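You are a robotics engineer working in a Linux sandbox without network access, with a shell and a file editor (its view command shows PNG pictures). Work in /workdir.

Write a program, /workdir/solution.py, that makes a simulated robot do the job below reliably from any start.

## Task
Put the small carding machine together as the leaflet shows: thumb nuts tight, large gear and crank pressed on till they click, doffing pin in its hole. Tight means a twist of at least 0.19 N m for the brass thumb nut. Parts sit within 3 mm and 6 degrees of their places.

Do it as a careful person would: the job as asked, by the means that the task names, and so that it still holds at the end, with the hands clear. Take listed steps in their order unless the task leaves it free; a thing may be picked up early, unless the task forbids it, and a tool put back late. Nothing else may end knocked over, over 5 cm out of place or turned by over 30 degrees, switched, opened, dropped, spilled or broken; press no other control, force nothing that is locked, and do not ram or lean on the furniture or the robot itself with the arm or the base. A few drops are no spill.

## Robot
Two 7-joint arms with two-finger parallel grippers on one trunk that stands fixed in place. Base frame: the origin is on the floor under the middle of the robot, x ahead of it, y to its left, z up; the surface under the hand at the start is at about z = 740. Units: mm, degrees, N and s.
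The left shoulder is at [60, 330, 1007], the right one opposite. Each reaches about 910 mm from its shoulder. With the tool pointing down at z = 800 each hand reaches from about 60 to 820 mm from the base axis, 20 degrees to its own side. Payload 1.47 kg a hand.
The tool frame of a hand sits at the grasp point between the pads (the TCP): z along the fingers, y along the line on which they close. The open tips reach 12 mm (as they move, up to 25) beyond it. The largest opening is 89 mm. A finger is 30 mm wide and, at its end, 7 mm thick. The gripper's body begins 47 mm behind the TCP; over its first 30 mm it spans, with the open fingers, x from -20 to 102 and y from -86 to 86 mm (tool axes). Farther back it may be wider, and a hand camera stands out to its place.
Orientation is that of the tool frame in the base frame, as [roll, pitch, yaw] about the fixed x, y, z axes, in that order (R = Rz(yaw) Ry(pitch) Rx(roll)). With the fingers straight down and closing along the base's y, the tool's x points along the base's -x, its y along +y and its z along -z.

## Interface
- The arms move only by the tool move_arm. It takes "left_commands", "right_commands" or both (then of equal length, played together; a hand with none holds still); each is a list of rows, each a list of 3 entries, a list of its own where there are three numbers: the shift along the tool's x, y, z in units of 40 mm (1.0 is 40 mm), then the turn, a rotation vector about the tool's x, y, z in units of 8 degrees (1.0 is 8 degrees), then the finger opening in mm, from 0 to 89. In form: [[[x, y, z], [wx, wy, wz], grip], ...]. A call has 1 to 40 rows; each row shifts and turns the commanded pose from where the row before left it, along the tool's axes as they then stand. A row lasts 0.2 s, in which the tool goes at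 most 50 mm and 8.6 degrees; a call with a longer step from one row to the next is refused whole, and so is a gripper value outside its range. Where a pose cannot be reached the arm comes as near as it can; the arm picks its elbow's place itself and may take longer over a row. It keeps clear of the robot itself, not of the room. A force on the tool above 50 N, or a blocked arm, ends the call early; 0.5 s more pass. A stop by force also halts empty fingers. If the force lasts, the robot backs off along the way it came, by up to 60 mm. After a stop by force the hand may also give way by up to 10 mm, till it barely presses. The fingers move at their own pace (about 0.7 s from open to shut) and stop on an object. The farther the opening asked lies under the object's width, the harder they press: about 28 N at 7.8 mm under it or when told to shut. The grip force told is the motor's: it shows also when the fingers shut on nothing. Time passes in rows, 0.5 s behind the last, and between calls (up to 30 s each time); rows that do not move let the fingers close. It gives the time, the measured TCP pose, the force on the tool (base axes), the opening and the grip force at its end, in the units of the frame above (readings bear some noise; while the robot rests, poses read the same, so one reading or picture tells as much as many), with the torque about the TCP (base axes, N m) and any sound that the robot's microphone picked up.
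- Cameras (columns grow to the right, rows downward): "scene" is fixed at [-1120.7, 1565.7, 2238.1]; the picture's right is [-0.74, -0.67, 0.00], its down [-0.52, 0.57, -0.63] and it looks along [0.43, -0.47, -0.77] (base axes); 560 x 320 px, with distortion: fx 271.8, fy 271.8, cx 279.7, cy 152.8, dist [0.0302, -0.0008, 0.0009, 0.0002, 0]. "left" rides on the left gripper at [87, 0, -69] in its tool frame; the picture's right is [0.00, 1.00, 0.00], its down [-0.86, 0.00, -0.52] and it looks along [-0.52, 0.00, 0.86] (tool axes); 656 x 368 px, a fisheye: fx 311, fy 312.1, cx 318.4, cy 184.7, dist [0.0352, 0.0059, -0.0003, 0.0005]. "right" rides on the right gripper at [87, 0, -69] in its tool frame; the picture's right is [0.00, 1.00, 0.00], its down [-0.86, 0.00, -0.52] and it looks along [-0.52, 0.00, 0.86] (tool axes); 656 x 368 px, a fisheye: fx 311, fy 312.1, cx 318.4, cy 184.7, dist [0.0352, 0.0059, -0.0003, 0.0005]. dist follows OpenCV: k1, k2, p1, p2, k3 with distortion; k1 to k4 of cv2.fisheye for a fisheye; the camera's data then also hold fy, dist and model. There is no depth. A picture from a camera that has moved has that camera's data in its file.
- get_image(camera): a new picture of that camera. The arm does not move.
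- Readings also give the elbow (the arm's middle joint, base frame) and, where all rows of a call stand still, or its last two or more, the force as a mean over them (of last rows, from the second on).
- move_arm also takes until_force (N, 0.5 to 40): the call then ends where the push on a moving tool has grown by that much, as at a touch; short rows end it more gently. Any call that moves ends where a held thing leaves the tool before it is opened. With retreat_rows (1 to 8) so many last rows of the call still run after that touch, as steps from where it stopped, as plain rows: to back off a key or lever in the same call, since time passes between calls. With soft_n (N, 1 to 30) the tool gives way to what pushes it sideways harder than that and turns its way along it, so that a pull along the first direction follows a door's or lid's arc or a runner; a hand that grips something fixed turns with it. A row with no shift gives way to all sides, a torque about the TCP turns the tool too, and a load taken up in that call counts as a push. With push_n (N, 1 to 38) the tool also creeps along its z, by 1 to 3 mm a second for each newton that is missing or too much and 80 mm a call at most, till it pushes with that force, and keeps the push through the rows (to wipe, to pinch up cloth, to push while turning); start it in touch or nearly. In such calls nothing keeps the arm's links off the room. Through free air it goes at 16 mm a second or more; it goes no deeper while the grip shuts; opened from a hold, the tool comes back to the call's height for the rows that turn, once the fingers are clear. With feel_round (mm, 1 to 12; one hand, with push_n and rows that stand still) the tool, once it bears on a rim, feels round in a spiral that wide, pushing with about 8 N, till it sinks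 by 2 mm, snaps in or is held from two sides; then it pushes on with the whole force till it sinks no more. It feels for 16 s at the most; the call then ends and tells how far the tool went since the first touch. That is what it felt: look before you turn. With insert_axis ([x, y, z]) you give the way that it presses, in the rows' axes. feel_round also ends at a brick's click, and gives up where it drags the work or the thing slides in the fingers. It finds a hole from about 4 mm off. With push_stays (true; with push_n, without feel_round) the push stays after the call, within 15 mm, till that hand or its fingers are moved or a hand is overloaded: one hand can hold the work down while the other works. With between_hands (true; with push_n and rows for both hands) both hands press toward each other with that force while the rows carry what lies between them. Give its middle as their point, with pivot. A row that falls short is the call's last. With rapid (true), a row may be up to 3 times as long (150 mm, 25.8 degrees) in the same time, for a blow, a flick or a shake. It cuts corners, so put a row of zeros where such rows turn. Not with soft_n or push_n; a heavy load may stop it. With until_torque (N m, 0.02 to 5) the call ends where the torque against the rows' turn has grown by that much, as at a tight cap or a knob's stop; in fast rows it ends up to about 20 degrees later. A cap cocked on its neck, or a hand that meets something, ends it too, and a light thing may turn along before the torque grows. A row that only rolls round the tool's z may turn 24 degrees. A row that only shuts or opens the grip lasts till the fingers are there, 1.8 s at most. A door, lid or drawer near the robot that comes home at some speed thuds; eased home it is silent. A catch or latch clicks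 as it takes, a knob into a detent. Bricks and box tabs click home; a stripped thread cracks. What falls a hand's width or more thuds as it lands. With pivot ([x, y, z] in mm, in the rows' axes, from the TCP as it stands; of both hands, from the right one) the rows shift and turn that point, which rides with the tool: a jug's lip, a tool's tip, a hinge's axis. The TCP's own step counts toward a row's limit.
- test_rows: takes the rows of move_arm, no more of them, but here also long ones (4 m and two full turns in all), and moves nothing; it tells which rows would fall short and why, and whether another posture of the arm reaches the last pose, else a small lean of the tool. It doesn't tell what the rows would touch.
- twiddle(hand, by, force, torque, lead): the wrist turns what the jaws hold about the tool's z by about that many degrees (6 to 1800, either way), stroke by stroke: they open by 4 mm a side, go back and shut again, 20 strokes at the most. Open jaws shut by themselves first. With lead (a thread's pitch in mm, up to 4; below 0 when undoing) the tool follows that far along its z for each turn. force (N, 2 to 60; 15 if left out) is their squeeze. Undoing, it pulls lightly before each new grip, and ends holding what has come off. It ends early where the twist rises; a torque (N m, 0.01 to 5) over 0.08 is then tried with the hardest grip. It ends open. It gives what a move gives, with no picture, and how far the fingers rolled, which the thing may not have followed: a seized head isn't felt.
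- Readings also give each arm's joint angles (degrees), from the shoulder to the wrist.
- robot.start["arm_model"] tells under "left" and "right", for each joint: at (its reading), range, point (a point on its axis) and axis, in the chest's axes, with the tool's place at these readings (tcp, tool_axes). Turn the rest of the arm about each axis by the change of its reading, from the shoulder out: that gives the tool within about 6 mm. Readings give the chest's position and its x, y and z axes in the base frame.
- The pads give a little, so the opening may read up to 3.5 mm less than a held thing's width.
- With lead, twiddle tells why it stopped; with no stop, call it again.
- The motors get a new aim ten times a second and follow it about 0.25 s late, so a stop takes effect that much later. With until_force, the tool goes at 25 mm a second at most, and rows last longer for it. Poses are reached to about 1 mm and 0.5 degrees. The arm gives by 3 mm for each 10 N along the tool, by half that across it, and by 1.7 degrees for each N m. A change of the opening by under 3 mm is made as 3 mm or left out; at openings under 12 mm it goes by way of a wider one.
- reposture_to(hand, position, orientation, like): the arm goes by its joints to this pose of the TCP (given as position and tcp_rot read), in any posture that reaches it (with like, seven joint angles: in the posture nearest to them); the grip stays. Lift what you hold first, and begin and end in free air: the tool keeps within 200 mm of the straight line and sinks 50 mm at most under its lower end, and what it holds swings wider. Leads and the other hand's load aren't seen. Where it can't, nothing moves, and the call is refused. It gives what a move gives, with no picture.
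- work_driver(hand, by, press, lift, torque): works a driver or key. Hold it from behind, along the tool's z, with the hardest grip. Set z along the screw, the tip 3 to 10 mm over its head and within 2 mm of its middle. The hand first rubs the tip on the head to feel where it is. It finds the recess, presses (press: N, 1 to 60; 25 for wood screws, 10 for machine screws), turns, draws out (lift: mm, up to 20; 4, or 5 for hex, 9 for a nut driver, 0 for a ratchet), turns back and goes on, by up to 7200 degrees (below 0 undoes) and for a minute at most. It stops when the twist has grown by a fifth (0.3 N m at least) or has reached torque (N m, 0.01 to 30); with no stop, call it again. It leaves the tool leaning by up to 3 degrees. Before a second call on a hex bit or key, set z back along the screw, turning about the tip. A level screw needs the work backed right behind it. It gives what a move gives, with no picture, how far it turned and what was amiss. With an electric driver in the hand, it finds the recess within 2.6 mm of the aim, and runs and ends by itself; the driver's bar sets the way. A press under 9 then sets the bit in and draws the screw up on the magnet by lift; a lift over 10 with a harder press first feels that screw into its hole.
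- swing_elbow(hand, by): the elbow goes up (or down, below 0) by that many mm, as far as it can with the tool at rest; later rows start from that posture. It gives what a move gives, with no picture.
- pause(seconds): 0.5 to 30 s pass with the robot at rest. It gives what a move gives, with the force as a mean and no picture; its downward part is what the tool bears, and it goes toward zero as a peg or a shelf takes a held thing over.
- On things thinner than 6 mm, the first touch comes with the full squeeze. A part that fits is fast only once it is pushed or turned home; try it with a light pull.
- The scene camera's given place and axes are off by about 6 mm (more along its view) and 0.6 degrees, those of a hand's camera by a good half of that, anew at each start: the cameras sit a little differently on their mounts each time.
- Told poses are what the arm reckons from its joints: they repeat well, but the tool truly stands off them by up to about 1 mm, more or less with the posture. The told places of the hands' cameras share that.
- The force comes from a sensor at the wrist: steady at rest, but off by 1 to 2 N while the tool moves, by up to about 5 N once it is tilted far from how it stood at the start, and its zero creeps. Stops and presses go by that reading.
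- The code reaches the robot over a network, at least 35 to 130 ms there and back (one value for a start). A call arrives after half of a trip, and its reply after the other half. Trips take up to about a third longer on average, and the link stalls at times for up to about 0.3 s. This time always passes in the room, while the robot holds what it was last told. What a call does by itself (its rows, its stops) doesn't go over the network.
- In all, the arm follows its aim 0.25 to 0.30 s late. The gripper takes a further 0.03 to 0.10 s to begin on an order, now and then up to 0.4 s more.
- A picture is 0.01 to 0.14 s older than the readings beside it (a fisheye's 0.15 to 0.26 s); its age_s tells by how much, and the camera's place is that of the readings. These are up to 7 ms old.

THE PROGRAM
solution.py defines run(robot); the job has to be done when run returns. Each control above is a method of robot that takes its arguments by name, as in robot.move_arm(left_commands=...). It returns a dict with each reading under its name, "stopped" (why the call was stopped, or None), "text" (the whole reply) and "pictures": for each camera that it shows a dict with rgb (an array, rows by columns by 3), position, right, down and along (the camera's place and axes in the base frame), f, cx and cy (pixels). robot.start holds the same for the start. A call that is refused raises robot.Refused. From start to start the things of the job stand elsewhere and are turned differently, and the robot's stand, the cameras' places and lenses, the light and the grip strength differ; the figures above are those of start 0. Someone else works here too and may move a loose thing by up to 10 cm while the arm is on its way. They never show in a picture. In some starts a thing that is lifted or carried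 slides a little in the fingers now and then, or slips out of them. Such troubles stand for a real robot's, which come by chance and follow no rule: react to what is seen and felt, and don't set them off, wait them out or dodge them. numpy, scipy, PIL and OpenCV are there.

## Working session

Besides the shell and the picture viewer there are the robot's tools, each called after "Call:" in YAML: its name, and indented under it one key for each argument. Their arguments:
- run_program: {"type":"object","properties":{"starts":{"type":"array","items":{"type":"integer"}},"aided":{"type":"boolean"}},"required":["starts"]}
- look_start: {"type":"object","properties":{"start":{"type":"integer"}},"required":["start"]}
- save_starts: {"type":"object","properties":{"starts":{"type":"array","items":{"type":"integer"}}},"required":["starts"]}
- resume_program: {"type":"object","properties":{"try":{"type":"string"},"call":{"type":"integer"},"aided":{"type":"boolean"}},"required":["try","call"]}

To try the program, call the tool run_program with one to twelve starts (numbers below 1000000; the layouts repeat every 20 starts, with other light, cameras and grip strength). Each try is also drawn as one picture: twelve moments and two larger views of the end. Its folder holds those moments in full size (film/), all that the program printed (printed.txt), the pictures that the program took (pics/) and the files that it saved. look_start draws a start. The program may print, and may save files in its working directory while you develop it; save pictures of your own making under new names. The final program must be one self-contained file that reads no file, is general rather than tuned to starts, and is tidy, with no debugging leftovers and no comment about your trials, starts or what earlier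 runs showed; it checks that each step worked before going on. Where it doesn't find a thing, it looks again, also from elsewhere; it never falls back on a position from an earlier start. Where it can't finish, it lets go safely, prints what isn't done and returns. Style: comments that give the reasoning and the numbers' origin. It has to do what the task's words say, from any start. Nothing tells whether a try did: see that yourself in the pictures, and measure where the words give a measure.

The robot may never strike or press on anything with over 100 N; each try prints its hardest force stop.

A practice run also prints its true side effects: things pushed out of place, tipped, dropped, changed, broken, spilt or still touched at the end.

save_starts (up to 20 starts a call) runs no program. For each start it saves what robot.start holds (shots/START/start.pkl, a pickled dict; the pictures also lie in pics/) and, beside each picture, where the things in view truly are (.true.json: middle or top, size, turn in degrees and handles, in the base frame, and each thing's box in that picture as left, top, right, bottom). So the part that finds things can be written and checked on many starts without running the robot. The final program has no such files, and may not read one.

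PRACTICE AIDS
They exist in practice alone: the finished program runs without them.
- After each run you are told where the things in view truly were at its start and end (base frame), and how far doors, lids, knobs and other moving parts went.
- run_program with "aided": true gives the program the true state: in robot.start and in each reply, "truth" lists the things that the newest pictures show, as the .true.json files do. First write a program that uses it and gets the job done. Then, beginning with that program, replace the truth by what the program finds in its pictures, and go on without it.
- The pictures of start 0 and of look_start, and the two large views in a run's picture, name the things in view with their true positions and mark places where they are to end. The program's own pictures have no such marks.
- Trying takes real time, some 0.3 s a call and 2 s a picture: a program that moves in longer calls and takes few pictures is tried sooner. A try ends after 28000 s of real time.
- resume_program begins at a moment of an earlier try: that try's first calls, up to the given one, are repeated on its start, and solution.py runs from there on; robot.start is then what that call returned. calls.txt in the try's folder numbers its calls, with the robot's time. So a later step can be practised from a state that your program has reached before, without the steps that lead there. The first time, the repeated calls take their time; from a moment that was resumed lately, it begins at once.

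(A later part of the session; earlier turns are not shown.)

```bash
cd /workdir && cat src/10_geometry.py src/20_shapes.py src/25_parts.py
```

```text
import functools
import itertools

import cv2
import numpy as np
from scipy.spatial.transform import Rotation

# ----------------------------------------------------------------------------
# Poses are 4 x 4 matrices in mm; angles are in degrees.
# ----------------------------------------------------------------------------

X, Y, Z = np.eye(3)
TABLE = 740.0


def pose(place=(0, 0, 0), axes=None):
    T = np.eye(4)
    T[:3, 3] = place
    if axes is not None:
        T[:3, :3] = axes
    return T


def shift(x=0.0, y=0.0, z=0.0):
    return pose((x, y, z))


def turn(axis, angle):
    return pose(axes=Rotation.from_rotvec(np.asarray(axis, float) * angle, degrees=True).as_matrix())


def inverse(T):
    return pose(-T[:3, :3].T @ T[:3, 3], T[:3, :3].T)


def apply(T, points):
    return np.asarray(points, float) @ T[:3, :3].T + T[:3, 3]


def unit(v):
    v = np.asarray(v, float)
    return v / (np.linalg.norm(v, axis=-1, keepdims=True) + 1e-12)


def moved(T, by):
    """T displaced by a vector in the base frame."""
    return pose(T[:3, 3] + by, T[:3, :3])


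def nudge(x):
    """The pose of a shift x[:3] and a rotation vector x[3:]."""
    return pose(x[:3], cv2.Rodrigues(np.radians(np.asarray(x[3:6], float)))[0])


def rotation_vector(T):
    return Rotation.from_matrix(T[:3, :3]).as_rotvec(degrees=True)


def gap(A, B):
    """Distance and angle between two poses."""
    return np.linalg.norm(A[:3, 3] - B[:3, 3]), np.linalg.norm(rotation_vector(inverse(A) @ B))


def angle_between(a, b):
    return np.degrees(np.arccos(np.clip(unit(a) @ unit(b), -1, 1)))


def heading(v):
    return np.degrees(np.arctan2(v[1], v[0]))


def wrap(angle):
    return (angle + 180) % 360 - 180


def swing(a, b):
    """The smallest turn that takes direction a to direction b."""
    axis = np.cross(a, b)
    if np.linalg.norm(axis) < 1e-9:
        axis = np.cross(a, X if abs(unit(a)[0]) < 0.9 else Y)
    return turn(unit(axis), angle_between(a, b))


def standing(x, y, z, yaw=0.0):
    return shift(x, y, z) @ turn(Z, yaw)


DOWN = turn(Y, 180)


def down(x, y, z, yaw=0.0):
    """A tool pose with the fingers down, closing along y turned by yaw; the camera looks along yaw."""
    return standing(x, y, z, yaw) @ DOWN


# ----------------------------------------------------------------------------
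# Shapes: unions of boxes and of rods along z. They give the edges that are
# matched in pictures, tell what hides what, and keep the hands off things.
# ----------------------------------------------------------------------------

class Shape:
    def __init__(self, boxes=(), rods=(), holes=(), step=2.5):
        """boxes: (x0, x1, y0, y1, z0, z1); rods: (x, y, radius, z0, z1);
        holes: (x, y, radius, z) of their mouths; step: between the points on edges."""
        self.boxes = np.sort(np.array(boxes, float).reshape(-1, 3, 2), axis=2)
        self.rods = np.array(rods, float).reshape(-1, 5)
        self.holes = np.array(holes, float).reshape(-1, 4)
        self.step = step
        around = [[(x - r, x + r), (y - r, y + r), (z0, z1)] for x, y, r, z0, z1 in self.rods]
        self.bounds = np.concatenate([self.boxes, np.array(around).reshape(-1, 3, 2)])
        self.low, self.high = self.bounds[..., 0].min(0), self.bounds[..., 1].max(0)
        self.middle = (self.low + self.high) / 2
        self.radius = np.linalg.norm(self.high - self.low) / 2
        self.corners = np.array([c for bound in self.bounds for c in itertools.product(*bound)])

    def _along(self, a, b):
        n = max(2, int(np.linalg.norm(np.subtract(b, a)) / self.step + 0.37))
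        return np.asarray(a, float) + (np.arange(n)[:, None] + 0.5) / n * np.subtract(b, a)

    def _ring(self, x, y, r, z):
        n = max(12, int(2 * np.pi * r / self.step))
        t = np.arange(n) * 2 * np.pi / n
        out = np.stack([np.cos(t), np.sin(t), 0 * t], 1)
        return out * r + (x, y, z), out

    def edges(self):
        found = []

        def add_if_creased(points, u, v):
            # At a crease, one or three of the four quadrants round the edge are solid.
            solid = sum(self.distance(points + 0.2 * (i * u + j * v)) < 0 for i in (-1, 1) for j in (-1, 1))
            found.append(np.hstack([points, np.cross(u, v) + 0 * points])[solid % 2 == 1])

        for box in self.boxes:
            for k in range(3):
                u, v = (k + 1) % 3, (k + 2) % 3
                for at_u, at_v in itertools.product(box[u], box[v]):
                    ends = np.zeros((2, 3))
                    ends[:, k], ends[:, u], ends[:, v] = box[k], at_u, at_v
                    add_if_creased(self._along(*ends), np.eye(3)[u], np.eye(3)[v])
        for x, y, r, z0, z1 in self.rods:
            for z in (z0, z1):
                add_if_creased(*self._ring(x, y, r, z), Z)
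        for hole in self.holes:
            points, out = self._ring(*hole)
            found.append(np.hstack([points, np.cross(Z, out)]))
        return np.concatenate(found)

    def skin(self):
        """Points all over the surface, some 4 mm apart."""
        def spread(a, b):
            return np.linspace(a, b, int((b - a) / 4 + 0.37) + 2)
        points = [np.stack(np.meshgrid(*[spread(*side) for side in box]), -1).reshape(-1, 3) for box in self.boxes]
        for x, y, r, z0, z1 in self.rods:
            for z in spread(z0, z1):
                for radius in (spread(0, r) if z in (z0, z1) else [r]):
                    t = np.linspace(0, 2 * np.pi, int(radius * np.pi / 2) + 7)[1:]
                    points.append(np.stack([x + radius * np.cos(t), y + radius * np.sin(t), z + 0 * t], 1))
        points = np.concatenate(points)
        return points[self.distance(points) > -0.1]

    def distance(self, points):
        """Distance of points from the surface; below zero inside."""
        nearest = np.full(len(points), np.inf)
        beyond = [np.maximum(box[:, 0] - points, points - box[:, 1]) for box in self.boxes]
        for x, y, r, z0, z1 in self.rods:
            beyond.append(np.stack([np.hypot(points[:, 0] - x, points[:, 1] - y) - r,
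                                    np.maximum(z0 - points[:, 2], points[:, 2] - z1)], 1))
        for d in beyond:
            nearest = np.minimum(nearest, np.linalg.norm(np.maximum(d, 0), axis=1) + np.minimum(d.max(1), 0))
        return nearest

    def hides(self, points, eye, grow=-0.15):
        """Which points lie behind this shape (grown by so much), as seen from eye."""
        hidden = np.zeros(len(points), bool)
        d = eye - points
        d[np.abs(d) < 1e-9] = 1e-9
        for box in self.boxes:
            a, b = (box[:, 0] - grow - points) / d, (box[:, 1] + grow - points) / d
            hidden |= np.maximum(np.minimum(a, b).max(1), 0) < np.minimum(np.maximum(a, b).min(1), 1)
        flat = (d[:, :2] ** 2).sum(1)
        for x, y, r, z0, z1 in self.rods:
            p = points[:, :2] - (x, y)
            mid = -(p * d[:, :2]).sum(1) / flat
            half = np.sqrt(np.maximum(mid ** 2 - ((p ** 2).sum(1) - (r + grow) ** 2) / flat, 0))
            a, b = (z0 - grow - points[:, 2]) / d[:, 2], (z1 + grow - points[:, 2]) / d[:, 2]
            hidden |= (np.maximum(np.maximum(np.minimum(a, b), mid - half), 0)
                       < np.minimum(np.minimum(np.maximum(a, b), mid + half), 1))
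        return hidden

    def outline(self, eye):
        """Rows of (point, direction) along all edges and all rods' sides, as seen from eye."""
        found = [self.edges]
        for x, y, r, z0, z1 in self.rods:
            far = np.hypot(eye[0] - x, eye[1] - y)
            if far > 1.5 * r:
                toward = np.array([eye[0] - x, eye[1] - y, 0]) / far
                for side in (-1, 1):
                    out = toward * r / far + side * np.cross(Z, toward) * np.sqrt(1 - (r / far) ** 2)
                    points = self._along((x, y, z0), (x, y, z1)) + r * out
                    found.append(np.hstack([points, Z + 0 * points]))
        return np.concatenate(found)


def mirrored(boxes, axis):
    """The boxes and their mirror images along one axis."""
    sign = np.ones(6)
    sign[2 * axis:2 * axis + 2] = -1
    return [*boxes, *(np.array(box) * sign for box in boxes)]


def finger_tip(width):
    """How far the tips reach beyond the TCP. They swing on links 55 mm long, which gives the
    12 mm at the full opening and the 25 mm at most that the robot's data name."""
    return np.sqrt(55 ** 2 - (width / 2 - 9) ** 2) - 30


@functools.lru_cache(maxsize=None)
def hand_shape(width, camera=True):
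    """Fingers, links and body in the tool frame at a given opening; with camera, its bracket too."""
    tip, inner = finger_tip(width), width / 2
    fingers = [(-15, 15, inner, inner + 7, tip - 22, tip), (-15, 15, inner, inner + 12, tip - 44, tip - 22),
               (-17, 17, inner - 1, inner + 24, -47, tip - 44), (-17, 17, 0, min(inner + 58, 86), -47, tip - 58)]
    body = [(-20, 20, -86, 86, -77, -47)]
    if camera:
        body += [(20, 102, -45, 45, -77, -47), (-45, 110, -60, 60, -150, -77), (-50, 50, -50, 50, -290, -150)]
    return Shape(mirrored(fingers, 1) + body)


class Thing:
    def __init__(self, name, shape, T):
        self.name, self.shape, self.T = name, shape, T

    @property
    def middle(self):
        return apply(self.T, self.shape.middle)

    @property
    def top(self):
        return apply(self.T, self.shape.skin)[:, 2].max()


def clearance(shape, T, things, enough=10.0):
    """The least distance between a shape at T and the things, up to enough."""
    least, back = enough, inverse(T)
    for thing in things:
        if shape.distance(apply(back, [thing.middle]))[0] < thing.shape.radius + least:
            points = apply(back @ thing.T, thing.shape.skin)
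            points = points[((points > shape.low - least) & (points < shape.high + least)).all(1)]
            least = min(least, shape.distance(points).min(initial=least))
    return least


# ----------------------------------------------------------------------------
# The kit, measured from pictures. The frame's x runs from the pan's end to the
# drum's, the gears go on its -y side, and its z starts at the table. Round
# parts have their axis along z; the others have their origin under their middle.
# ----------------------------------------------------------------------------

WALL_Y, WALL_TOP, ROLLER_X, DRUM_X, SHAFT_Z = 61.0, 84.3, -19.0, 60.0, 75.5
STUDS_X, STUD_TOP, PIN_X, RAIL_TOP = (-99.0, 140.0), 105.3, -143.0, 96.3

FRAME = Shape(
    mirrored([(-159.7, 159.7, 52, 69.8, 0, 62.2), (-159.7, -31.5, 52, 69.8, 62.2, WALL_TOP),
              (-6.4, 47.4, 52, 69.8, 62.2, WALL_TOP), (72.5, 159.7, 52, 69.8, 62.2, WALL_TOP)], 1)
    + [(-159.7, -147, -52, 52, 8.6, 60.3), (-147, -135, -52, 52, 8.6, 50.2), (-60, -47, -52, 52, 25, 50.2),
       (-47, -43, -52, 52, 25, 53.3), (138, 158, -52, 52, 8.6, 35.3), (-159.7, 159.7, -52, 52, 6, 8.6)],
    [(x, y, 2.5, WALL_TOP, STUD_TOP) for x in STUDS_X for y in (-WALL_Y, WALL_Y)],
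    [(PIN_X, WALL_Y, 2.8, WALL_TOP)], step=6)
TRAY = Shape([(-170, 170, -130, 130, 0, 6)] + mirrored([(166, 170, -130, 130, 6, 12.5)], 0)
             + mirrored([(-170, 170, 126, 130, 6, 12.5)], 1), step=10)
RACK = Shape([(-12, 12, -51, 51, 0, 24.4)], step=4)
BLOCK = Shape([(-12, 12, -12.4, 12.4, 0, 9.3)] + mirrored(mirrored(
    [(6, 12, 0, 12.4, 9.3, 22), (12, 15.9, 9.5, 12.4, 0, 22)], 1), 0), step=2)
PAN = Shape([(-49, 49, -50.8, 50.8, 0, 2.8), (-49, -46.2, -50.8, 50.8, 2.8, 42)]
            + mirrored([(-46.2, 30, 49, 50.8, 2.8, 14.2)], 1), step=4)
ROLLER = Shape(rods=[(0, 0, 18, -45, 45), (0, 0, 4.4, -79, 75), (0, 0, 3.8, 75, 93)], step=3)
DRUM = Shape(rods=[(0, 0, 49.5, -45, 45), (0, 0, 4.4, -79, 75), (0, 0, 3.8, 75, 108)], step=4)
RAIL = Shape([(-131, 131, -8.8, 8.8, 0, 12)], holes=[
    (s * x, 0, r, z) for s in (-1, 1) for x, r in ((119.5, 3.5), (39.5, 4.2)) for z in (0, 12)], step=4)
NUT = Shape(rods=[(0, 0, 12.5, 6.6, 18), (0, 0, 7.2, 0, 6.6)], holes=[(0, 0, 3.2, 0), (0, 0, 3.2, 18)], step=2)
SMALL_GEAR = Shape(rods=[(0, 0, 19.4, 0, 8), (0, 0, 10.6, 8, 17.8)], holes=[(0, 0, 4, 0), (0, 0, 4, 17.8)], step=2)
LARGE_GEAR = Shape(rods=[(0, 0, 60.4, 0, 8), (0, 0, 12.7, 8, 27.7)], holes=[(0, 0, 4, 0), (0, 0, 4, 27.7)], step=3)
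CRANK = Shape([(0, 60, -7.1, 7.1, 0, 6)], [(0, 0, 11.8, 0, 15.8), (52, 0, 8, 10, 55)],
              [(0, 0, 4, 0), (0, 0, 4, 15.8)], step=2)
POST = Shape(rods=[(0, 0, 6.9, 10.5, 60), (0, 0, 3.4, 0, 70)], step=2)
BRUSH = Shape([(-11, 11, -74, 74, 13, 26), (-7, 7, -45, 45, 0, 13)],
              holes=[(0, y, 4.5, z) for y in (-WALL_Y, WALL_Y) for z in (13, 26)], step=3)
PIN = Shape(rods=[(0, 0, 2.5, 0, 58), (0, 0, 6.7, 58, 80), (0, 0, 8.3, 80, 118)], step=2.5)
```

```bash
cd /workdir && cat src/30_pictures.py src/50_arm.py
```

```text
# ----------------------------------------------------------------------------
# Pictures, and fitting shapes to the edges in them.
# ----------------------------------------------------------------------------

CLEAR_EDGE = 12.0  # colour change per pixel from which an edge counts in full; grain makes about 3
WIDE_REACH = 30  # pixels: some 20 mm from the usual viewing distance


class Picture:
    def __init__(self, data, tool, width, mount):
        """tool, width: the hand's pose and opening; mount: the true camera in the told one's frame."""
        self.rgb = cv2.GaussianBlur(data["rgb"].astype(np.float32), (0, 0), 0.6)
        axes = np.array([data["right"], data["down"], data["along"]], float).T
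        self.told = pose(data["position"], Rotation.from_matrix(axes).as_matrix())
        self.focal = np.array([data["f"], data["fy"]])
        self.centre = np.array([data["cx"], data["cy"]])
        self.dist = data["dist"]
        self.hand = Thing("hand", hand_shape(round(width), camera=False), tool)
        self.remount(mount)

    def remount(self, mount):
        self.camera = self.told @ mount
        self.eye = self.camera[:3, 3]

    def _stretch(self, angle):
        k, t = self.dist, angle ** 2
        return 1 + t * (k[0] + t * (k[1] + t * (k[2] + t * k[3])))

    def project(self, points, camera=None):
        camera = self.camera if camera is None else camera
        p = (np.asarray(points, float) - camera[:3, 3]) @ camera[:3, :3]
        r = np.hypot(p[..., 0], p[..., 1]) + 1e-9
        angle = np.minimum(np.arctan2(r, p[..., 2]), 1.6)
        return self.centre + self.focal * p[..., :2] * (angle * self._stretch(angle) / r)[..., None]

    def ray(self, pixels):
        p = (np.asarray(pixels, float) - self.centre) / self.focal
        angle = r = np.linalg.norm(p, axis=-1, keepdims=True) + 1e-9
        for _ in range(6):
            angle = r / self._stretch(angle)
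        return np.concatenate([p / r * np.sin(angle), np.cos(angle)], -1) @ self.camera[:3, :3].T

    def at_height(self, pixels, z):
        ray = self.ray(pixels)
        return self.eye + ray * (z - self.eye[2]) / np.minimum(ray[..., 2:], -1e-3)

    def inside(self, pixels, margin=4):
        """Within the picture, and short of the lens's dark corners."""
        size = np.array(self.rgb.shape[1::-1])
        return (((pixels > margin) & (pixels < size - 1 - margin)).all(-1)
                & (np.linalg.norm((pixels - self.centre) / self.focal, axis=-1) < 1.05))

    def sample(self, pixels, image=None):
        pixels = pixels.astype(np.float32)
        return cv2.remap(self.rgb if image is None else image, pixels[..., 0], pixels[..., 1],
                         cv2.INTER_LINEAR, borderMode=cv2.BORDER_REPLICATE)

    def shows(self, points, others=()):
        """Which points are in view: hidden neither by the hand nor by the other things."""
        seen = self.inside(self.project(points))
        for thing in [self.hand, *others]:
            back, grow = inverse(thing.T), 1.0 if thing is self.hand else -0.15
            seen[seen] = ~thing.shape.hides(apply(back, points[seen]), apply(back, self.eye), grow)
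        return seen

    def outline(self, shape, T, others=()):
        """The shape's edge points in view: their rows in shape.outline, places in the shape's frame,
        pixels, and unit normals in the picture."""
        edges = shape.outline(apply(inverse(T), self.eye))
        rows = np.flatnonzero(self.shows(apply(T, edges[:, :3]), [Thing("", shape, T), *others]))
        points = edges[rows, :3]
        pixels = self.project(apply(T, points))
        along = unit(self.project(apply(T, points + 0.1 * edges[rows, 3:])) - pixels)
        return rows, points, pixels, along[:, ::-1] * (1, -1)

    def peaks(self, pixels, normals, reach):
        """Along each normal, in half pixels from -reach to reach: how steep an edge peaks there
        (else 0), and its exact offset."""
        offsets = np.arange(-reach - 1, reach + 1.01, 0.5)
        across = pixels[:, None] + normals[:, None] * offsets[:, None]
        along = (normals[:, ::-1] * (1, -1))[:, None]
        profile = sum(self.sample(across + along * k) for k in (-1, 0, 1)) / 3
        slope = np.linalg.norm(profile[:, 2:] - profile[:, :-2], axis=2)
        before, here, after = slope[:, :-2], slope[:, 1:-1], slope[:, 2:]
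        peak = (here >= before) & (here > after)
        return here * peak, offsets[2:-2] + 0.25 * peak * (before - after) / np.minimum(before - 2 * here + after, -1e-6)

    def find_edges(self, pixels, normals, reach):
        """The offset along each normal of the likeliest edge within reach, and its steepness."""
        steepness, offsets = self.peaks(pixels, normals, reach)
        best = np.arange(len(pixels)), np.argmax(np.sqrt(steepness) * np.exp(-(offsets / reach) ** 2), 1)
        return offsets[best], steepness[best]

    def match(self, pixels, normals, reach):
        """Offsets to the edges, and weights that play down faint and far ones."""
        offsets, steepness = self.find_edges(pixels, normals, reach)
        return offsets, np.minimum(steepness / CLEAR_EDGE, 1) ** 2 / (1 + (3 * offsets / reach) ** 2)


def best_change(peaks, J, slack, x):
    """Search widely for the change of x that puts most edge points on peaks; J tells how each
    point moves with it. Keeps the best guesses and scatters round them, ever more narrowly."""
    random = np.random.default_rng(0)
    pick = random.permutation(len(J))[:500]
    peaks, J = np.minimum(peaks[pick] / CLEAR_EDGE, 1).astype(np.float32) ** 2, J[pick]
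    guesses = np.vstack([0 * x, 1.3 * slack * random.normal(size=(2500, len(x))) - x])
    for blur in (2.5, 2.0, 1.5, 1.2, 1.0, 0.8):
        worth = np.zeros_like(peaks)
        for k in range(-int(4 * blur), int(4 * blur) + 1):
            worth = np.maximum(worth, np.roll(peaks, k, 1) * np.exp(-(k / 2 / blur) ** 2))
        worth[:, [0, -1]] = 0
        column = np.clip(2 * J @ guesses.T + peaks.shape[1] / 2, 0, peaks.shape[1] - 1).astype(int)
        score = np.take_along_axis(worth, column, 1).sum(0) - (((x + guesses) / slack) ** 2).sum(1)
        best = guesses[np.argsort(-score)[:40]]
        scatter = np.linalg.cholesky(np.linalg.inv(J.T @ J / len(J) * (2.5 / blur) ** 2 + np.diag((3 / slack) ** 2)))
        guesses = np.vstack([best, best.repeat(20, 0) + random.normal(size=(800, len(x))) @ scatter.T])
    return best[0]


def fit(shape, start, pictures, slack, pivot=None, others=(), expected=None, searches=1):
    """Move the shape from start till its edges lie on those in the pictures.

    slack tells how far it may be expected to lie from the expected pose (else from start):
    three shifts and three turns in the pivot's frame (else at its middle, in base axes).
    Gives the pose and the spread that is left in these six."""
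    expected = start if expected is None else expected
    pivot = pose(apply(expected, shape.middle)) if pivot is None else pivot
    local = inverse(pivot) @ expected
    change = inverse(pivot) @ start @ inverse(local)
    x = np.r_[change[:3, 3], rotation_vector(change)]
    slack = spread = np.maximum(slack, 1e-3)
    for reach in [WIDE_REACH] * searches + [2.5, 2, 1.5]:
        T, *varied = (pivot @ nudge(x + dx) @ local for dx in np.vstack([np.zeros(6), 1e-3 * np.eye(6)]))
        J, found = [], []
        for picture in pictures:
            _, points, pixels, normals = picture.outline(shape, T, others)
            if len(points):
                J.append(np.stack([((picture.project(apply(V, points)) - pixels) * normals).sum(1) / 1e-3
                                   for V in varied], 1))
                found.append(picture.peaks(pixels, normals, reach)[0] if reach == WIDE_REACH
                             else np.stack(picture.match(pixels, normals, reach), 1))
        if not J:
            break
        J, found = np.concatenate(J), np.concatenate(found)
        if reach == WIDE_REACH:
            x = x + best_change(found, J, slack, x)
        else:
            offsets, weights = found.T
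            H = J.T @ (J * weights[:, None]) + np.diag(slack ** -2.0)
            x = x + np.linalg.solve(H, J.T @ (weights * offsets) - x / slack ** 2)
            spread = np.sqrt(np.diag(np.linalg.inv(H)))
    return pivot @ nudge(x) @ local, spread


def agreement(shape, T, pictures, others=()):
    """The share of the shape's edges in view that the pictures bear out."""
    found = [np.zeros(3)]
    for picture in pictures:
        _, _, pixels, normals = picture.outline(shape, T, others)
        if len(pixels):
            offsets, steepness = picture.find_edges(pixels, normals, 2)
            found.append(np.minimum(steepness / CLEAR_EDGE, 1) * np.exp(-offsets ** 2))
    return np.concatenate(found).mean()


# ----------------------------------------------------------------------------
# The arms.
# ----------------------------------------------------------------------------

class Trouble(Exception):
    """A step did not go as it should."""


class Arm:
    def __init__(self, robot, side):
        self.robot, self.side = robot, side
        self.outward = 1 if side == "left" else -1
        self.shoulder = np.array([60.0, 330.0 * self.outward, 1007.0])
        self.mount = np.eye(4)
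        self.grip = 89.0
        self.held = None  # the thing in the fingers,
        self.hold = None  # and its pose in the tool frame
        self.read(robot.start)

    def read(self, reply):
        def reading(name):
            return reply[f"{self.side}_{name}"]
        self.T = pose(reading("position"), Rotation.from_euler("xyz", reading("tcp_rot"), degrees=True).as_matrix())
        self.force, self.torque = np.array(reading("ft_force")), np.array(reading("wrist_torque"))
        self.width, self.squeeze = reading("width"), reading("grip_force")
        self.reply = reply
        if self.held:
            self.held.T = self.T @ self.hold
        return reply["stopped"]

    def spare_reach(self, T):
        """How much farther the arm could stretch. By the arm's model its wrist joint lies 247 mm
        behind the TCP and 76 mm off the tool's axis, and gets 649 mm from the shoulder."""
        x, y, z = apply(inverse(T), self.shoulder)
        return 649 - np.hypot(z + 247, np.hypot(x, y) - 76)

    def split(self, T):
        """Place, tilt and twist of a tool pose. The twist is about what the last joint reads."""
        tilt = swing(-Z, T[:3, 2])
        twist = wrap(heading((inverse(tilt) @ T)[:3, 0]) - heading(T[:3, 3] - self.shoulder))
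        return np.r_[T[:3, 3], rotation_vector(tilt)[:2], twist]

    def join(self, v):
        return nudge([*v[:5], 0]) @ down(0, 0, 0, v[5] + 180 + heading(v[:3] - self.shoulder))

    def path(self, A, B, step, spin):
        """Poses from A to B, at most step and spin apart. Large turns go the way round that the
        last joint allows."""
        a, b = self.split(A), self.split(B)
        distance, angle = gap(A, B)
        rotation = rotation_vector(inverse(A) @ B)

        def between(share):
            if angle > 20 or distance > 100:
                return self.join(a + (b - a) * share)
            return pose(a[:3] + (b - a)[:3] * share, (A @ nudge([0, 0, 0, *rotation * share]))[:3, :3])

        count = 1 + int(max(distance / step, angle / spin))
        while True:
            poses = [between(share) for share in np.linspace(0, 1, count + 1)]
            excess = max(gap(P, Q)[1] for P, Q in zip(poses, poses[1:])) / spin
            if excess <= 1:
                return poses[1:]
            count = 1 + int(count * min(excess, 2))

    def rows(self, goals, step, spin):
        poses = [self.T]
        for goal in goals:
            poses += self.path(poses[-1], goal, step, spin)
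        steps = [inverse(A) @ B for A, B in zip(poses, poses[1:])]
        return [[(D[:3, 3] / 40).tolist(), (rotation_vector(D) / 8).tolist(), self.grip] for D in steps]

    def still(self, count=1):
        return [[[0, 0, 0], [0, 0, 0], self.grip]] * count

    def play(self, rows, **options):
        """Run the rows; gives the reason if they were stopped."""
        for first in range(0, len(rows), 40):
            stopped = self.read(self.robot.move_arm(**{f"{self.side}_commands": rows[first:first + 40]}, **options))
            if stopped:
                return stopped
        return None

    def go(self, *goals, step=45, spin=8):
        """Move through free air. Rows add up small errors, so a long way may need a second go."""
        stopped = self.play(self.rows(goals, step, spin) + self.still())
        if not stopped and 2 < gap(self.T, goals[-1])[0] < 15:
            stopped = self.play(self.rows(goals[-1:], step, spin) + self.still())
        distance, angle = gap(self.T, goals[-1])
        if stopped or distance > 4 or angle > 3:
            raise Trouble(f"the {self.side} arm did not get through: {stopped or 'out of reach'}")

    def creep(self, goal, force=5, step=3):
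        """Move gently till the goal or a touch; tells whether it touched."""
        return bool(self.play(self.rows([goal], step, 2) + self.still(), until_force=force))

    def jaws(self, width):
        self.grip = float(np.clip(width, 0, 89))
        self.play(self.still(2))

    def rest(self, seconds=0.5):
        self.read(self.robot.pause(seconds=seconds))

    def look(self):
        data = self.robot.get_image(camera=self.side)["pictures"][self.side]
        return Picture(data, self.T, self.width, self.mount)
```

```bash
cd /workdir && cat dev/debug.py dev/lib.py dev/build.py dev/x.py dev/s1.py
```

```text
# ---- development only ----
import pickle as _pk, base64 as _b64, time as _time, zlib as _zl, traceback as _tb
_LOG=open('log.txt','w'); _PICS=open('pics.stream','wb'); _N=[globals().get('_N0',0)]; _NP=[0]
def _f(x):
    if isinstance(x,np.ndarray) and x.shape==(4,4): return f'<{np.round(x[:3,3],1).tolist()} hx{heading(x[:3,0]):.1f} z{np.round(x[:3,2],3).tolist()}>'
    if isinstance(x,(np.ndarray,float,np.floating)): return np.round(x,2).tolist()
    return x
def log(*a): print(' '.join(str(_f(x)) for x in a).replace(', ',','),file=_LOG,flush=True)
class _Spy:
    def __init__(s,robot): s._r=robot; s.start=robot.start; s.Refused=robot.Refused
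    def __getattr__(s,name):
        def call(**k):
            _N[0]+=1
            try: r=getattr(s._r,name)(**k)
            except s.Refused as e: log(f'  #{_N[0]} {name} REFUSED',e); raise
            side=k.get('hand') or k.get('camera') or ('right' if 'right_commands' in k and 'left_commands' not in k else 'left' if 'left_commands' in k else getattr(s,'_side') if '_side' in s.__dict__ else 'left')
            s._side=side
            opts={a:(len(b) if 'commands' in a else _f(b)) for a,b in k.items() if a not in('hand','camera')}
            extra=[l for l in r['text'].split('\n') if l and not l.startswith(('left_','right_','chest','t:','stops so far')) and 'joints allow' not in l]
            if name in('get_image',): log(f'  #{_N[0]} image {side} P{_NP[0]}')
            elif side+'_position' in r: log(f'  #{_N[0]} t{r["t"]:.0f} {side[0]} {name[:5]}',*[f'{a[:7]}={b}' for a,b in opts.items()],r[side+'_position'],r[side+'_tcp_rot'],'F',r[side+'_ft_force'],'M',r[side+'_wrist_torque'],'w',r[side+'_width'],r[side+'_grip_force'],'q7',round(r[side+'_joint angles'][6]),'el',[round(q) for q in r[side+'_elbow']],*[e.replace('stopped in row','STOP').replace('the force on the tool changed by as much as was asked; the commanded pose now lies on the row','touch').replace("'s line, as far along as the tool got",'')[:260] for e in extra])
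            else: log(f'  #{_N[0]} {name}',*extra)
            return r
        return call
_look=Arm.look
def _spylook(s):
    data=s.robot.get_image(camera=s.side)['pictures'][s.side]; c=dict(data); c['rgb']=cv2.imencode('.png',data['rgb'])[1]
    c.update(tcp=(s.T[:3,3],s.T[:3,:3]),hand=s.side,width=s.width,mount=s.mount,call=_N[0],things=[(t.name,t.T) for t in getattr(_JOB[0],'things',[])] if _JOB else [])
    _pk.dump(c,_PICS); _PICS.flush(); p=Picture(data,s.T,s.width,s.mount); p.number=_NP[0]; _NP[0]+=1
    return p
Arm.look=_spylook
_JOB=[]
def _shapes(): return {k:v for k,v in globals().items() if isinstance(v,Shape)}
def checkpoint(job,tag):
    names={id(v):k for k,v in _shapes().items()}
    st=dict(things=[(t.name,names.get(id(t.shape)),t.T,{k:v for k,v in t.__dict__.items() if k not in('name','shape','T') and isinstance(v,(int,float,bool,str,np.ndarray,type(None)))}) for t in job.things],
        arms={a.side:dict(mount=a.mount,grip=a.grip,hold=a.hold,held=job.things.index(a.held) if a.held else None) for a in (job.left,job.right)},
        extra={k:v for k,v in job.__dict__.items() if isinstance(v,(int,float,bool,str,np.ndarray,set))},call=_N[0])
    _pk.dump(st,open(f'state_{_N[0]}.pkl','wb')); log(f'== CHECKPOINT {_N[0]} {tag}')
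def restore(job):
    st=_pk.loads(_zl.decompress(_b64.b64decode(_STATE))); job.things=[]
    for n,s,T,d in st['things']:
        t=Thing(n,globals()[s],T); t.__dict__.update(d); job.things.append(t)
    for a in (job.left,job.right):
        d=st['arms'][a.side]; a.mount,a.grip,a.hold=d['mount'],d['grip'],d['hold']; a.held=None if d['held'] is None else job.things[d['held']]
    job.__dict__.update(st['extra'])
import glob,pickle,sys,os
os.chdir('/workdir')
_src=''.join(open(f).read() for f in sorted(glob.glob('/workdir/src/*.py')))
exec(compile(_src,'all','exec'))
def overlay(pic,items,crop=None,zoom=3,others=(),size=None):
    im=np.clip(pic.rgb,0,255).astype(np.uint8)[:,:,::-1]; pts=[]
    for sh,T in items: pts.append(pic.outline(sh,T,others)[2])
    allp=np.concatenate(pts)
    if crop is None:
        c=pic.project(apply(items[0][1],items[0][0].middle)) if not len(allp) else (allp.min(0)+allp.max(0))/2
        h=30 if not len(allp) else (allp.max(0)-allp.min(0)).max()/2+8
        crop=(c[0]-h,c[1]-h,2*h,2*h)
    if size: zoom=size/crop[2]
    M=np.array([[zoom,0,-crop[0]*zoom],[0,zoom,-crop[1]*zoom]])
    im=cv2.warpAffine(im,M,(int(round(crop[2]*zoom)),int(round(crop[3]*zoom))),flags=cv2.INTER_CUBIC)
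    for k,p in enumerate(pts):
        for u,v in (p-crop[:2])*zoom: cv2.circle(im,(int(u*16),int(v*16)),12,[(255,255,0),(255,0,255),(0,255,0)][k%3],-1,cv2.LINE_AA,4)
    return im
def sheet(ims,name,cols=4):
    h=max(i.shape[0] for i in ims); w=max(i.shape[1] for i in ims); rows=-(-len(ims)//cols)
    out=np.zeros((rows*h,cols*w,3),np.uint8)
    for k,i in enumerate(ims): out[k//cols*h:k//cols*h+i.shape[0],k%cols*w:k%cols*w+i.shape[1]]=i
    cv2.imwrite(name,out)
def survey(path,mounts=None):
    return [Picture(c,pose(*c['tcp']),c['width'],np.eye(4) if mounts is None else mounts[c['hand']]) for c in pickle.load(open(path,'rb'))]
def dimfit(make,dims,Ts,pics,sig,mount=None,reaches=(8,6,4,3,3,2,2,1.5,1.5),others=(),dsig=3):
    """joint fit of named dims, poses of several instances (in own frame, prior sig) and maybe the mount"""
    names=list(dims); d0=np.array([dims[n] for n in names],float); nd=len(names); x=np.zeros(nd+6*len(Ts)+6)
    prior=np.concatenate([np.full(nd,float(dsig)),np.tile(sig,len(Ts)),[20,20,20,3,3,3] if mount is not None else np.full(6,1e-6)]).astype(float)
    M0=[inverse(p.told)@p.camera for p in pics] if mount is None else [mount]*len(pics)
    mk=lambda v: make(**dict(zip(names,v)))
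    for reach in reaches:
        sh=mk(d0+x[:nd]); shs=[mk(d0+x[:nd]+1e-4*np.eye(nd)[k]) for k in range(nd)]; H=np.diag(1/prior**2); g=-x/prior**2; res=[]
        for p,m in zip(pics,M0):
            p.remount(m@nudge(x[-6:]))
            for i,T0 in enumerate(Ts):
                o=nd+6*i; T=T0@nudge(x[o:o+6]); rows,P,uv,n=p.outline(sh,T,others)
                if not len(P): continue
                off,st=p.find_edges(uv,n,reach); J=np.zeros((len(P),len(x))); e=apply(inverse(T),p.eye)
                f=lambda q:((q-uv)*n).sum(1)/1e-4
                for k in range(nd):
                    E=shs[k].outline(e)
                    if len(E)==len(sh.outline(e)): J[:,k]=f(p.project(apply(T,E[rows,:3])))
                for k in range(6):
                    dx=1e-4*np.eye(6)[k]
                    J[:,o+k]=f(p.project(apply(T0@nudge(x[o:o+6]+dx),P))); J[:,k-6]=f(p.project(apply(T,P),p.told@m@nudge(x[-6:]+dx)))
                w=np.minimum(st/15,1)**2/(1+(off/(reach/3))**2)/0.5**2
                H+=J.T@(J*w[:,None]); g+=J.T@(w*off); res.append(off[st>10])
        x+=np.linalg.solve(H,g)
    for p,m in zip(pics,M0): p.remount(m@nudge(x[-6:]))
    sd=np.sqrt(np.diag(np.linalg.inv(H)))
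    print(' '.join(f'{n}={v:.1f}'+('?' if s>0.3 else '') for n,v,s in zip(names,d0+x[:nd],sd)),'| med',np.round(np.median(abs(np.concatenate(res))),2))
    Ts=[T@nudge(x[nd+6*i:nd+6*i+6]) for i,T in enumerate(Ts)]
    for T in Ts: print('   ',np.round(T[:3,3],1),np.round(heading(T[:3,0]),1),np.round(angle_between(T[:3,2],Z),1))
    if mount is not None: mount=mount@nudge(x[-6:]); print('mount',np.round(mount[:3,3],2),np.round(rotation_vector(mount),2))
    return dict(zip(names,d0+x[:nd])),Ts,mount
def ortho(p,T,x0,x1,y0,y1,res,grid=10):
    xx,yy=np.meshgrid(np.arange(x0,x1,res),np.arange(y1,y0,-res))
    im=np.clip(p.sample(p.project(apply(T,np.stack([xx,yy,xx*0],-1)))),0,255).astype(np.uint8)[:,:,::-1].copy()
    for x in range(int(np.ceil(x0/grid))*grid,x1,grid):
        u=int(round((x-x0)/res)); cv2.line(im,(u,0),(u,8),(255,255,0),1)
        if x%(2*grid)==0: cv2.putText(im,str(x),(u-8,20),0,0.35,(255,255,0),1)
    for y in range(int(np.ceil(y0/grid))*grid,y1,grid):
        v=int(round((y1-y)/res)); cv2.line(im,(0,v),(8,v),(255,255,0),1)
        if y%(2*grid)==0: cv2.putText(im,str(y),(10,v+4),0,0.35,(255,255,0),1)
    return im
def stream(run):
    d=glob.glob(f'/workdir/runs/{run}*')[0]; f=open(d+'/pics.stream','rb'); out=[]
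    while True:
        try: c=pickle.load(f)
        except EOFError: break
        out.append(c)
    return out
def topic(c,mount=None):
    c=dict(c); c['rgb']=cv2.imdecode(c['rgb'],1); p=Picture(c,pose(*c['tcp']),c['width'],c['mount'] if mount is None else mount); p.raw=c['rgb']; p.things=c.get('things'); p.side=c['hand']; return p
"""build.py [--final] [--from RUNDIR CALL] extra.py..."""
import sys,glob,pickle,base64,zlib,os
os.chdir('/workdir'); a=sys.argv[1:]
src=''.join(open(f).read().rstrip('\n')+'\n\n\n' for f in sorted(glob.glob('src/*.py')))
if a[:1]==['--final']: out=src.rstrip('\n')+'\n'
else:
    out=src
    if a[:1]==['--from']:
        d=glob.glob(f'runs/{a[1]}*')[0]
        out+=f"_N0={a[2]}\n_STATE='{base64.b64encode(zlib.compress(open(f'{d}/state_{a[2]}.pkl','rb').read())).decode()}'\n"; a=a[3:]
    else: out+='_STATE=None\n'
    out+=open('dev/debug.py').read()+''.join(open(f).read() for f in a)
compile(out,'s','exec'); open('solution.py','w').write(out); print(len(out.split('\n')),'lines')
class J:
    def __init__(s,robot):
        s.robot=robot=_Spy(robot); s.left,s.right=Arm(robot,'left'),Arm(robot,'right'); _JOB.append(s)
        if _STATE: restore(s); return
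        s.left.mount,s.right.mount=nudge([0.09,2.92,-8.32,.24,-.09,.42]),nudge([-.78,3.16,-6.25,.09,-.01,-.09])
        st=standing; lying=lambda x,y,z,h: st(x,y,z,h)@turn(Y,90)
        s.things=[Thing(*a) for a in [('frame',FRAME,st(493.7,-56.5,740,-18.5)),('ltray',TRAY,st(480.6,314.9,740)),('rtray',TRAY,st(497.9,-362.4,740,8.5)),('rack',RACK,st(470.9,244.1,746)),
          ('b0',BLOCK,st(422.8,262.9,746,-9.7)),('b1',BLOCK,st(395.7,320.1,746,-89.6)),('b2',BLOCK,st(360.9,261,746,-138.6)),('b3',BLOCK,st(341,422,746,12)),
          ('n0',NUT,st(342.6,316.9,746)),('n1',NUT,st(342.7,366.8,746)),('n2',NUT,st(383,192,752.5)),('n3',NUT,st(300,270,743)),
          ('p0',POST,st(470.9,244.1,760)),('p1',POST,st(470.9,280.2,760)),('r0',RAIL,st(510.5,375.2,753)),('r1',RAIL,st(510.5,419.2,753)),
          ('brush',BRUSH,st(567.7,329.3,747,-90)),('pan',PAN,st(590.1,244.3,746,-90)),('pin',PIN,st(470.5,208.4,745)),
          ('drum',DRUM,lying(586.2,-409.7,799.4,188.8)),('roller',ROLLER,lying(567.4,-285.7,767.9,188.8)),
          ('lg',LARGE_GEAR,st(393.3,-319.3,746)),('sg',SMALL_GEAR,st(425.7,-420.9,746)),('crank',CRANK,st(370.3,-422.2,746,-81.5))]]
    def __getitem__(s,n): return [t for t in s.things if t.name==n][0]
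    def others(s,*ts): return [t for t in s.things if t not in ts]
    def clear(s,A,G,w,*skip):
        h=hand_shape(round(w)); return min(clearance(h,G,s.others(A.held,*skip)),apply(G,h.corners)[:,2].min()-TABLE)
    def travel(s,A,T,z=950,step=45,spin=8):
        up=lambda P: moved(P,Z*max(0,z-P[2,3]))
        A.go(up(A.T),up(T),T,step=step,spin=spin)
    def park(s,A): s.travel(A,down(330,450*A.outward,1000,180))
    def pick_best(s,A,Gs,w,*skip):
        def cost(G):
            c=s.clear(A,G,w,*skip); tw=abs(A.split(G)[5]); return -min(c,4)*10+max(0,tw-140)*2+tw*0.01
        G=min(Gs,key=cost); log('grasp',G,'clear',s.clear(A,G,w,*skip),'twist',A.split(G)[5]); return G
    def refit(s,t,pics,slack=(4,4,.3,.2,.2,5)):
        near=[o for o in s.others(t) if o.name!='hand' and np.linalg.norm(o.middle-t.middle)<o.shape.radius+t.shape.radius+80]
        T,sd=fit(t.shape,t.T,pics,np.array(slack,float),others=near); log('refit',t.name,T,'moved',T[:3,3]-t.T[:3,3],rotation_vector(T@inverse(t.T)),'sd',sd,'agree',agreement(t.shape,T,pics,near)); t.T=T
    def inhand(s,A,p,slack=(2,.3,1,.5,3,.5)):
        t=A.held; T,sd=fit(t.shape,t.T,[p],np.array(slack,float),pivot=A.T@shift(0,0,18)); D=inverse(A.T)@T@inverse(A.hold)
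        log('inhand',t.name,apply(D,[0,0,18])-[0,0,18],rotation_vector(D),'sd',sd,'agree',agreement(t.shape,T,[p])); t.T=T; A.hold=inverse(A.T)@T
    def pick(s,A,t,grasps,w,lift=60,close=0,step=10,slack=(4,4,.3,.2,.2,5)):
        G=s.pick_best(A,[t.T@g for g in grasps],w); g=inverse(t.T)@G
        A.grip=w; s.travel(A,G@shift(0,0,-60)); s.refit(t,[A.look()],slack); G=t.T@g
        A.go(G@shift(0,0,-25),step=20)
        if A.creep(G,6,4): raise Trouble('touch')
        A.jaws(close); A.held,A.hold=t,inverse(A.T)@t.T
        A.go(moved(A.T,Z*lift),step=step); A.rest()
    def release(s,A,w,back=50):
        t=A.held; A.held=None; A.jaws(w); A.go(A.T@shift(0,0,-back),step=15); return t
    def place(s,A,locals_,above,w,feel=3,push=10,slack=(2,.3,1,.5,3,.5),step=45,spin=8,z=950):
        F=s['frame']; t=A.held
        local=min(locals_,key=lambda S: abs(A.split(F.T@S@inverse(A.hold))[5])); S=F.T@local
        log('seat clear',s.clear(A,S@inverse(A.hold),w))
        s.travel(A,moved(S,Z*(above+30))@inverse(A.hold),z=z,step=step,spin=spin); p=A.look(); s.inhand(A,p,slack); S=F.T@local
        A.go(moved(S,Z*(above+6))@inverse(A.hold),step=8); A.look()
        hit=A.creep(moved(S,-Z*2)@inverse(A.hold),4,2); log('at',apply(inverse(F.T),t.T[:3,3])-local[:3,3])
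        if feel and t.T[2,3]>S[2,3]+2:
            A.play(A.still(3),push_n=push,feel_round=feel); log('at',apply(inverse(F.T),t.T[:3,3])-local[:3,3])
        return S
    def check(s,A,t,S):
        s.refit(t,[A.look()],(2,2,2,3,3,3)); log('rel',inverse(S)@t.T)
    def frame_fit(s,A):
        F=s['frame']; P=[]
        for a in (90,-90):
            s.travel(A,F.T@down(0,0,215,a),z=960); P.append(A.look())
        s.refit(F,P,(4,4,.01,.01,.01,2)); s.carry()
    def carry(s):
        F=s['frame']
        for t in s.things:
            if getattr(t,'seat',None) is not None: t.T=F.T@t.seat
    def rel(s,t,local): D=inverse(s['frame'].T@local)@t.T; return np.r_[D[:3,3],rotation_vector(D)]
def run(robot):
    truth=robot.start['truth']; truth=truth['things'] if isinstance(truth,dict) else truth
    _pk.dump(truth,open('truth.pkl','wb'))
    get=lambda n:[t for t in truth if n in t['name']][0]
    robot=_Spy(robot); L,R=Arm(robot,'left'),Arm(robot,'right')
    pan,drum,fr=get('pan'),get('drum'),get('frame')
    lt=standing(*pan['centre'][:2],740,pan['yaw']+90)@shift(-110.4,70.6,0)
    rt=standing(*drum['centre'][:2],740,drum['yaw']+90)@shift(-64,58.5,0)
    def view(A,T):
        try: A.go(T); A.look()
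        except Trouble as e: log('TROUBLE',e)
    for A in (L,R):
        A.go(moved(A.T,Z*(1130-A.T[2,3])))
    for A in (L,R): A.go(down(360,300*A.outward,1130,35*A.outward))
    for A,tray in ((R,rt),(L,lt)):
        s=A.outward
        for x,y,yaw in ((360,300,35),(450,250,90),(600,220,180),(470,300,270)): view(A,down(x,y*s,1130,yaw*s))
        c=fr['centre']
        view(A,down(c[0]-30,c[1]+20*s,1000,270*s)); view(A,down(c[0]+20,c[1]+20*s,1000,180*s))
        at=lambda x,y,yaw,z=940: down(*apply(tray,[x,y*s,0])[:2],z,yaw*s)
        for v in ((-30,40,270),(30,0,180),(-30,-80,90),(-120,-40,30)): view(A,at(*v))
        A.go(moved(A.T,Z*100)); A.go(down(360,330*s,1100,90*s))
```

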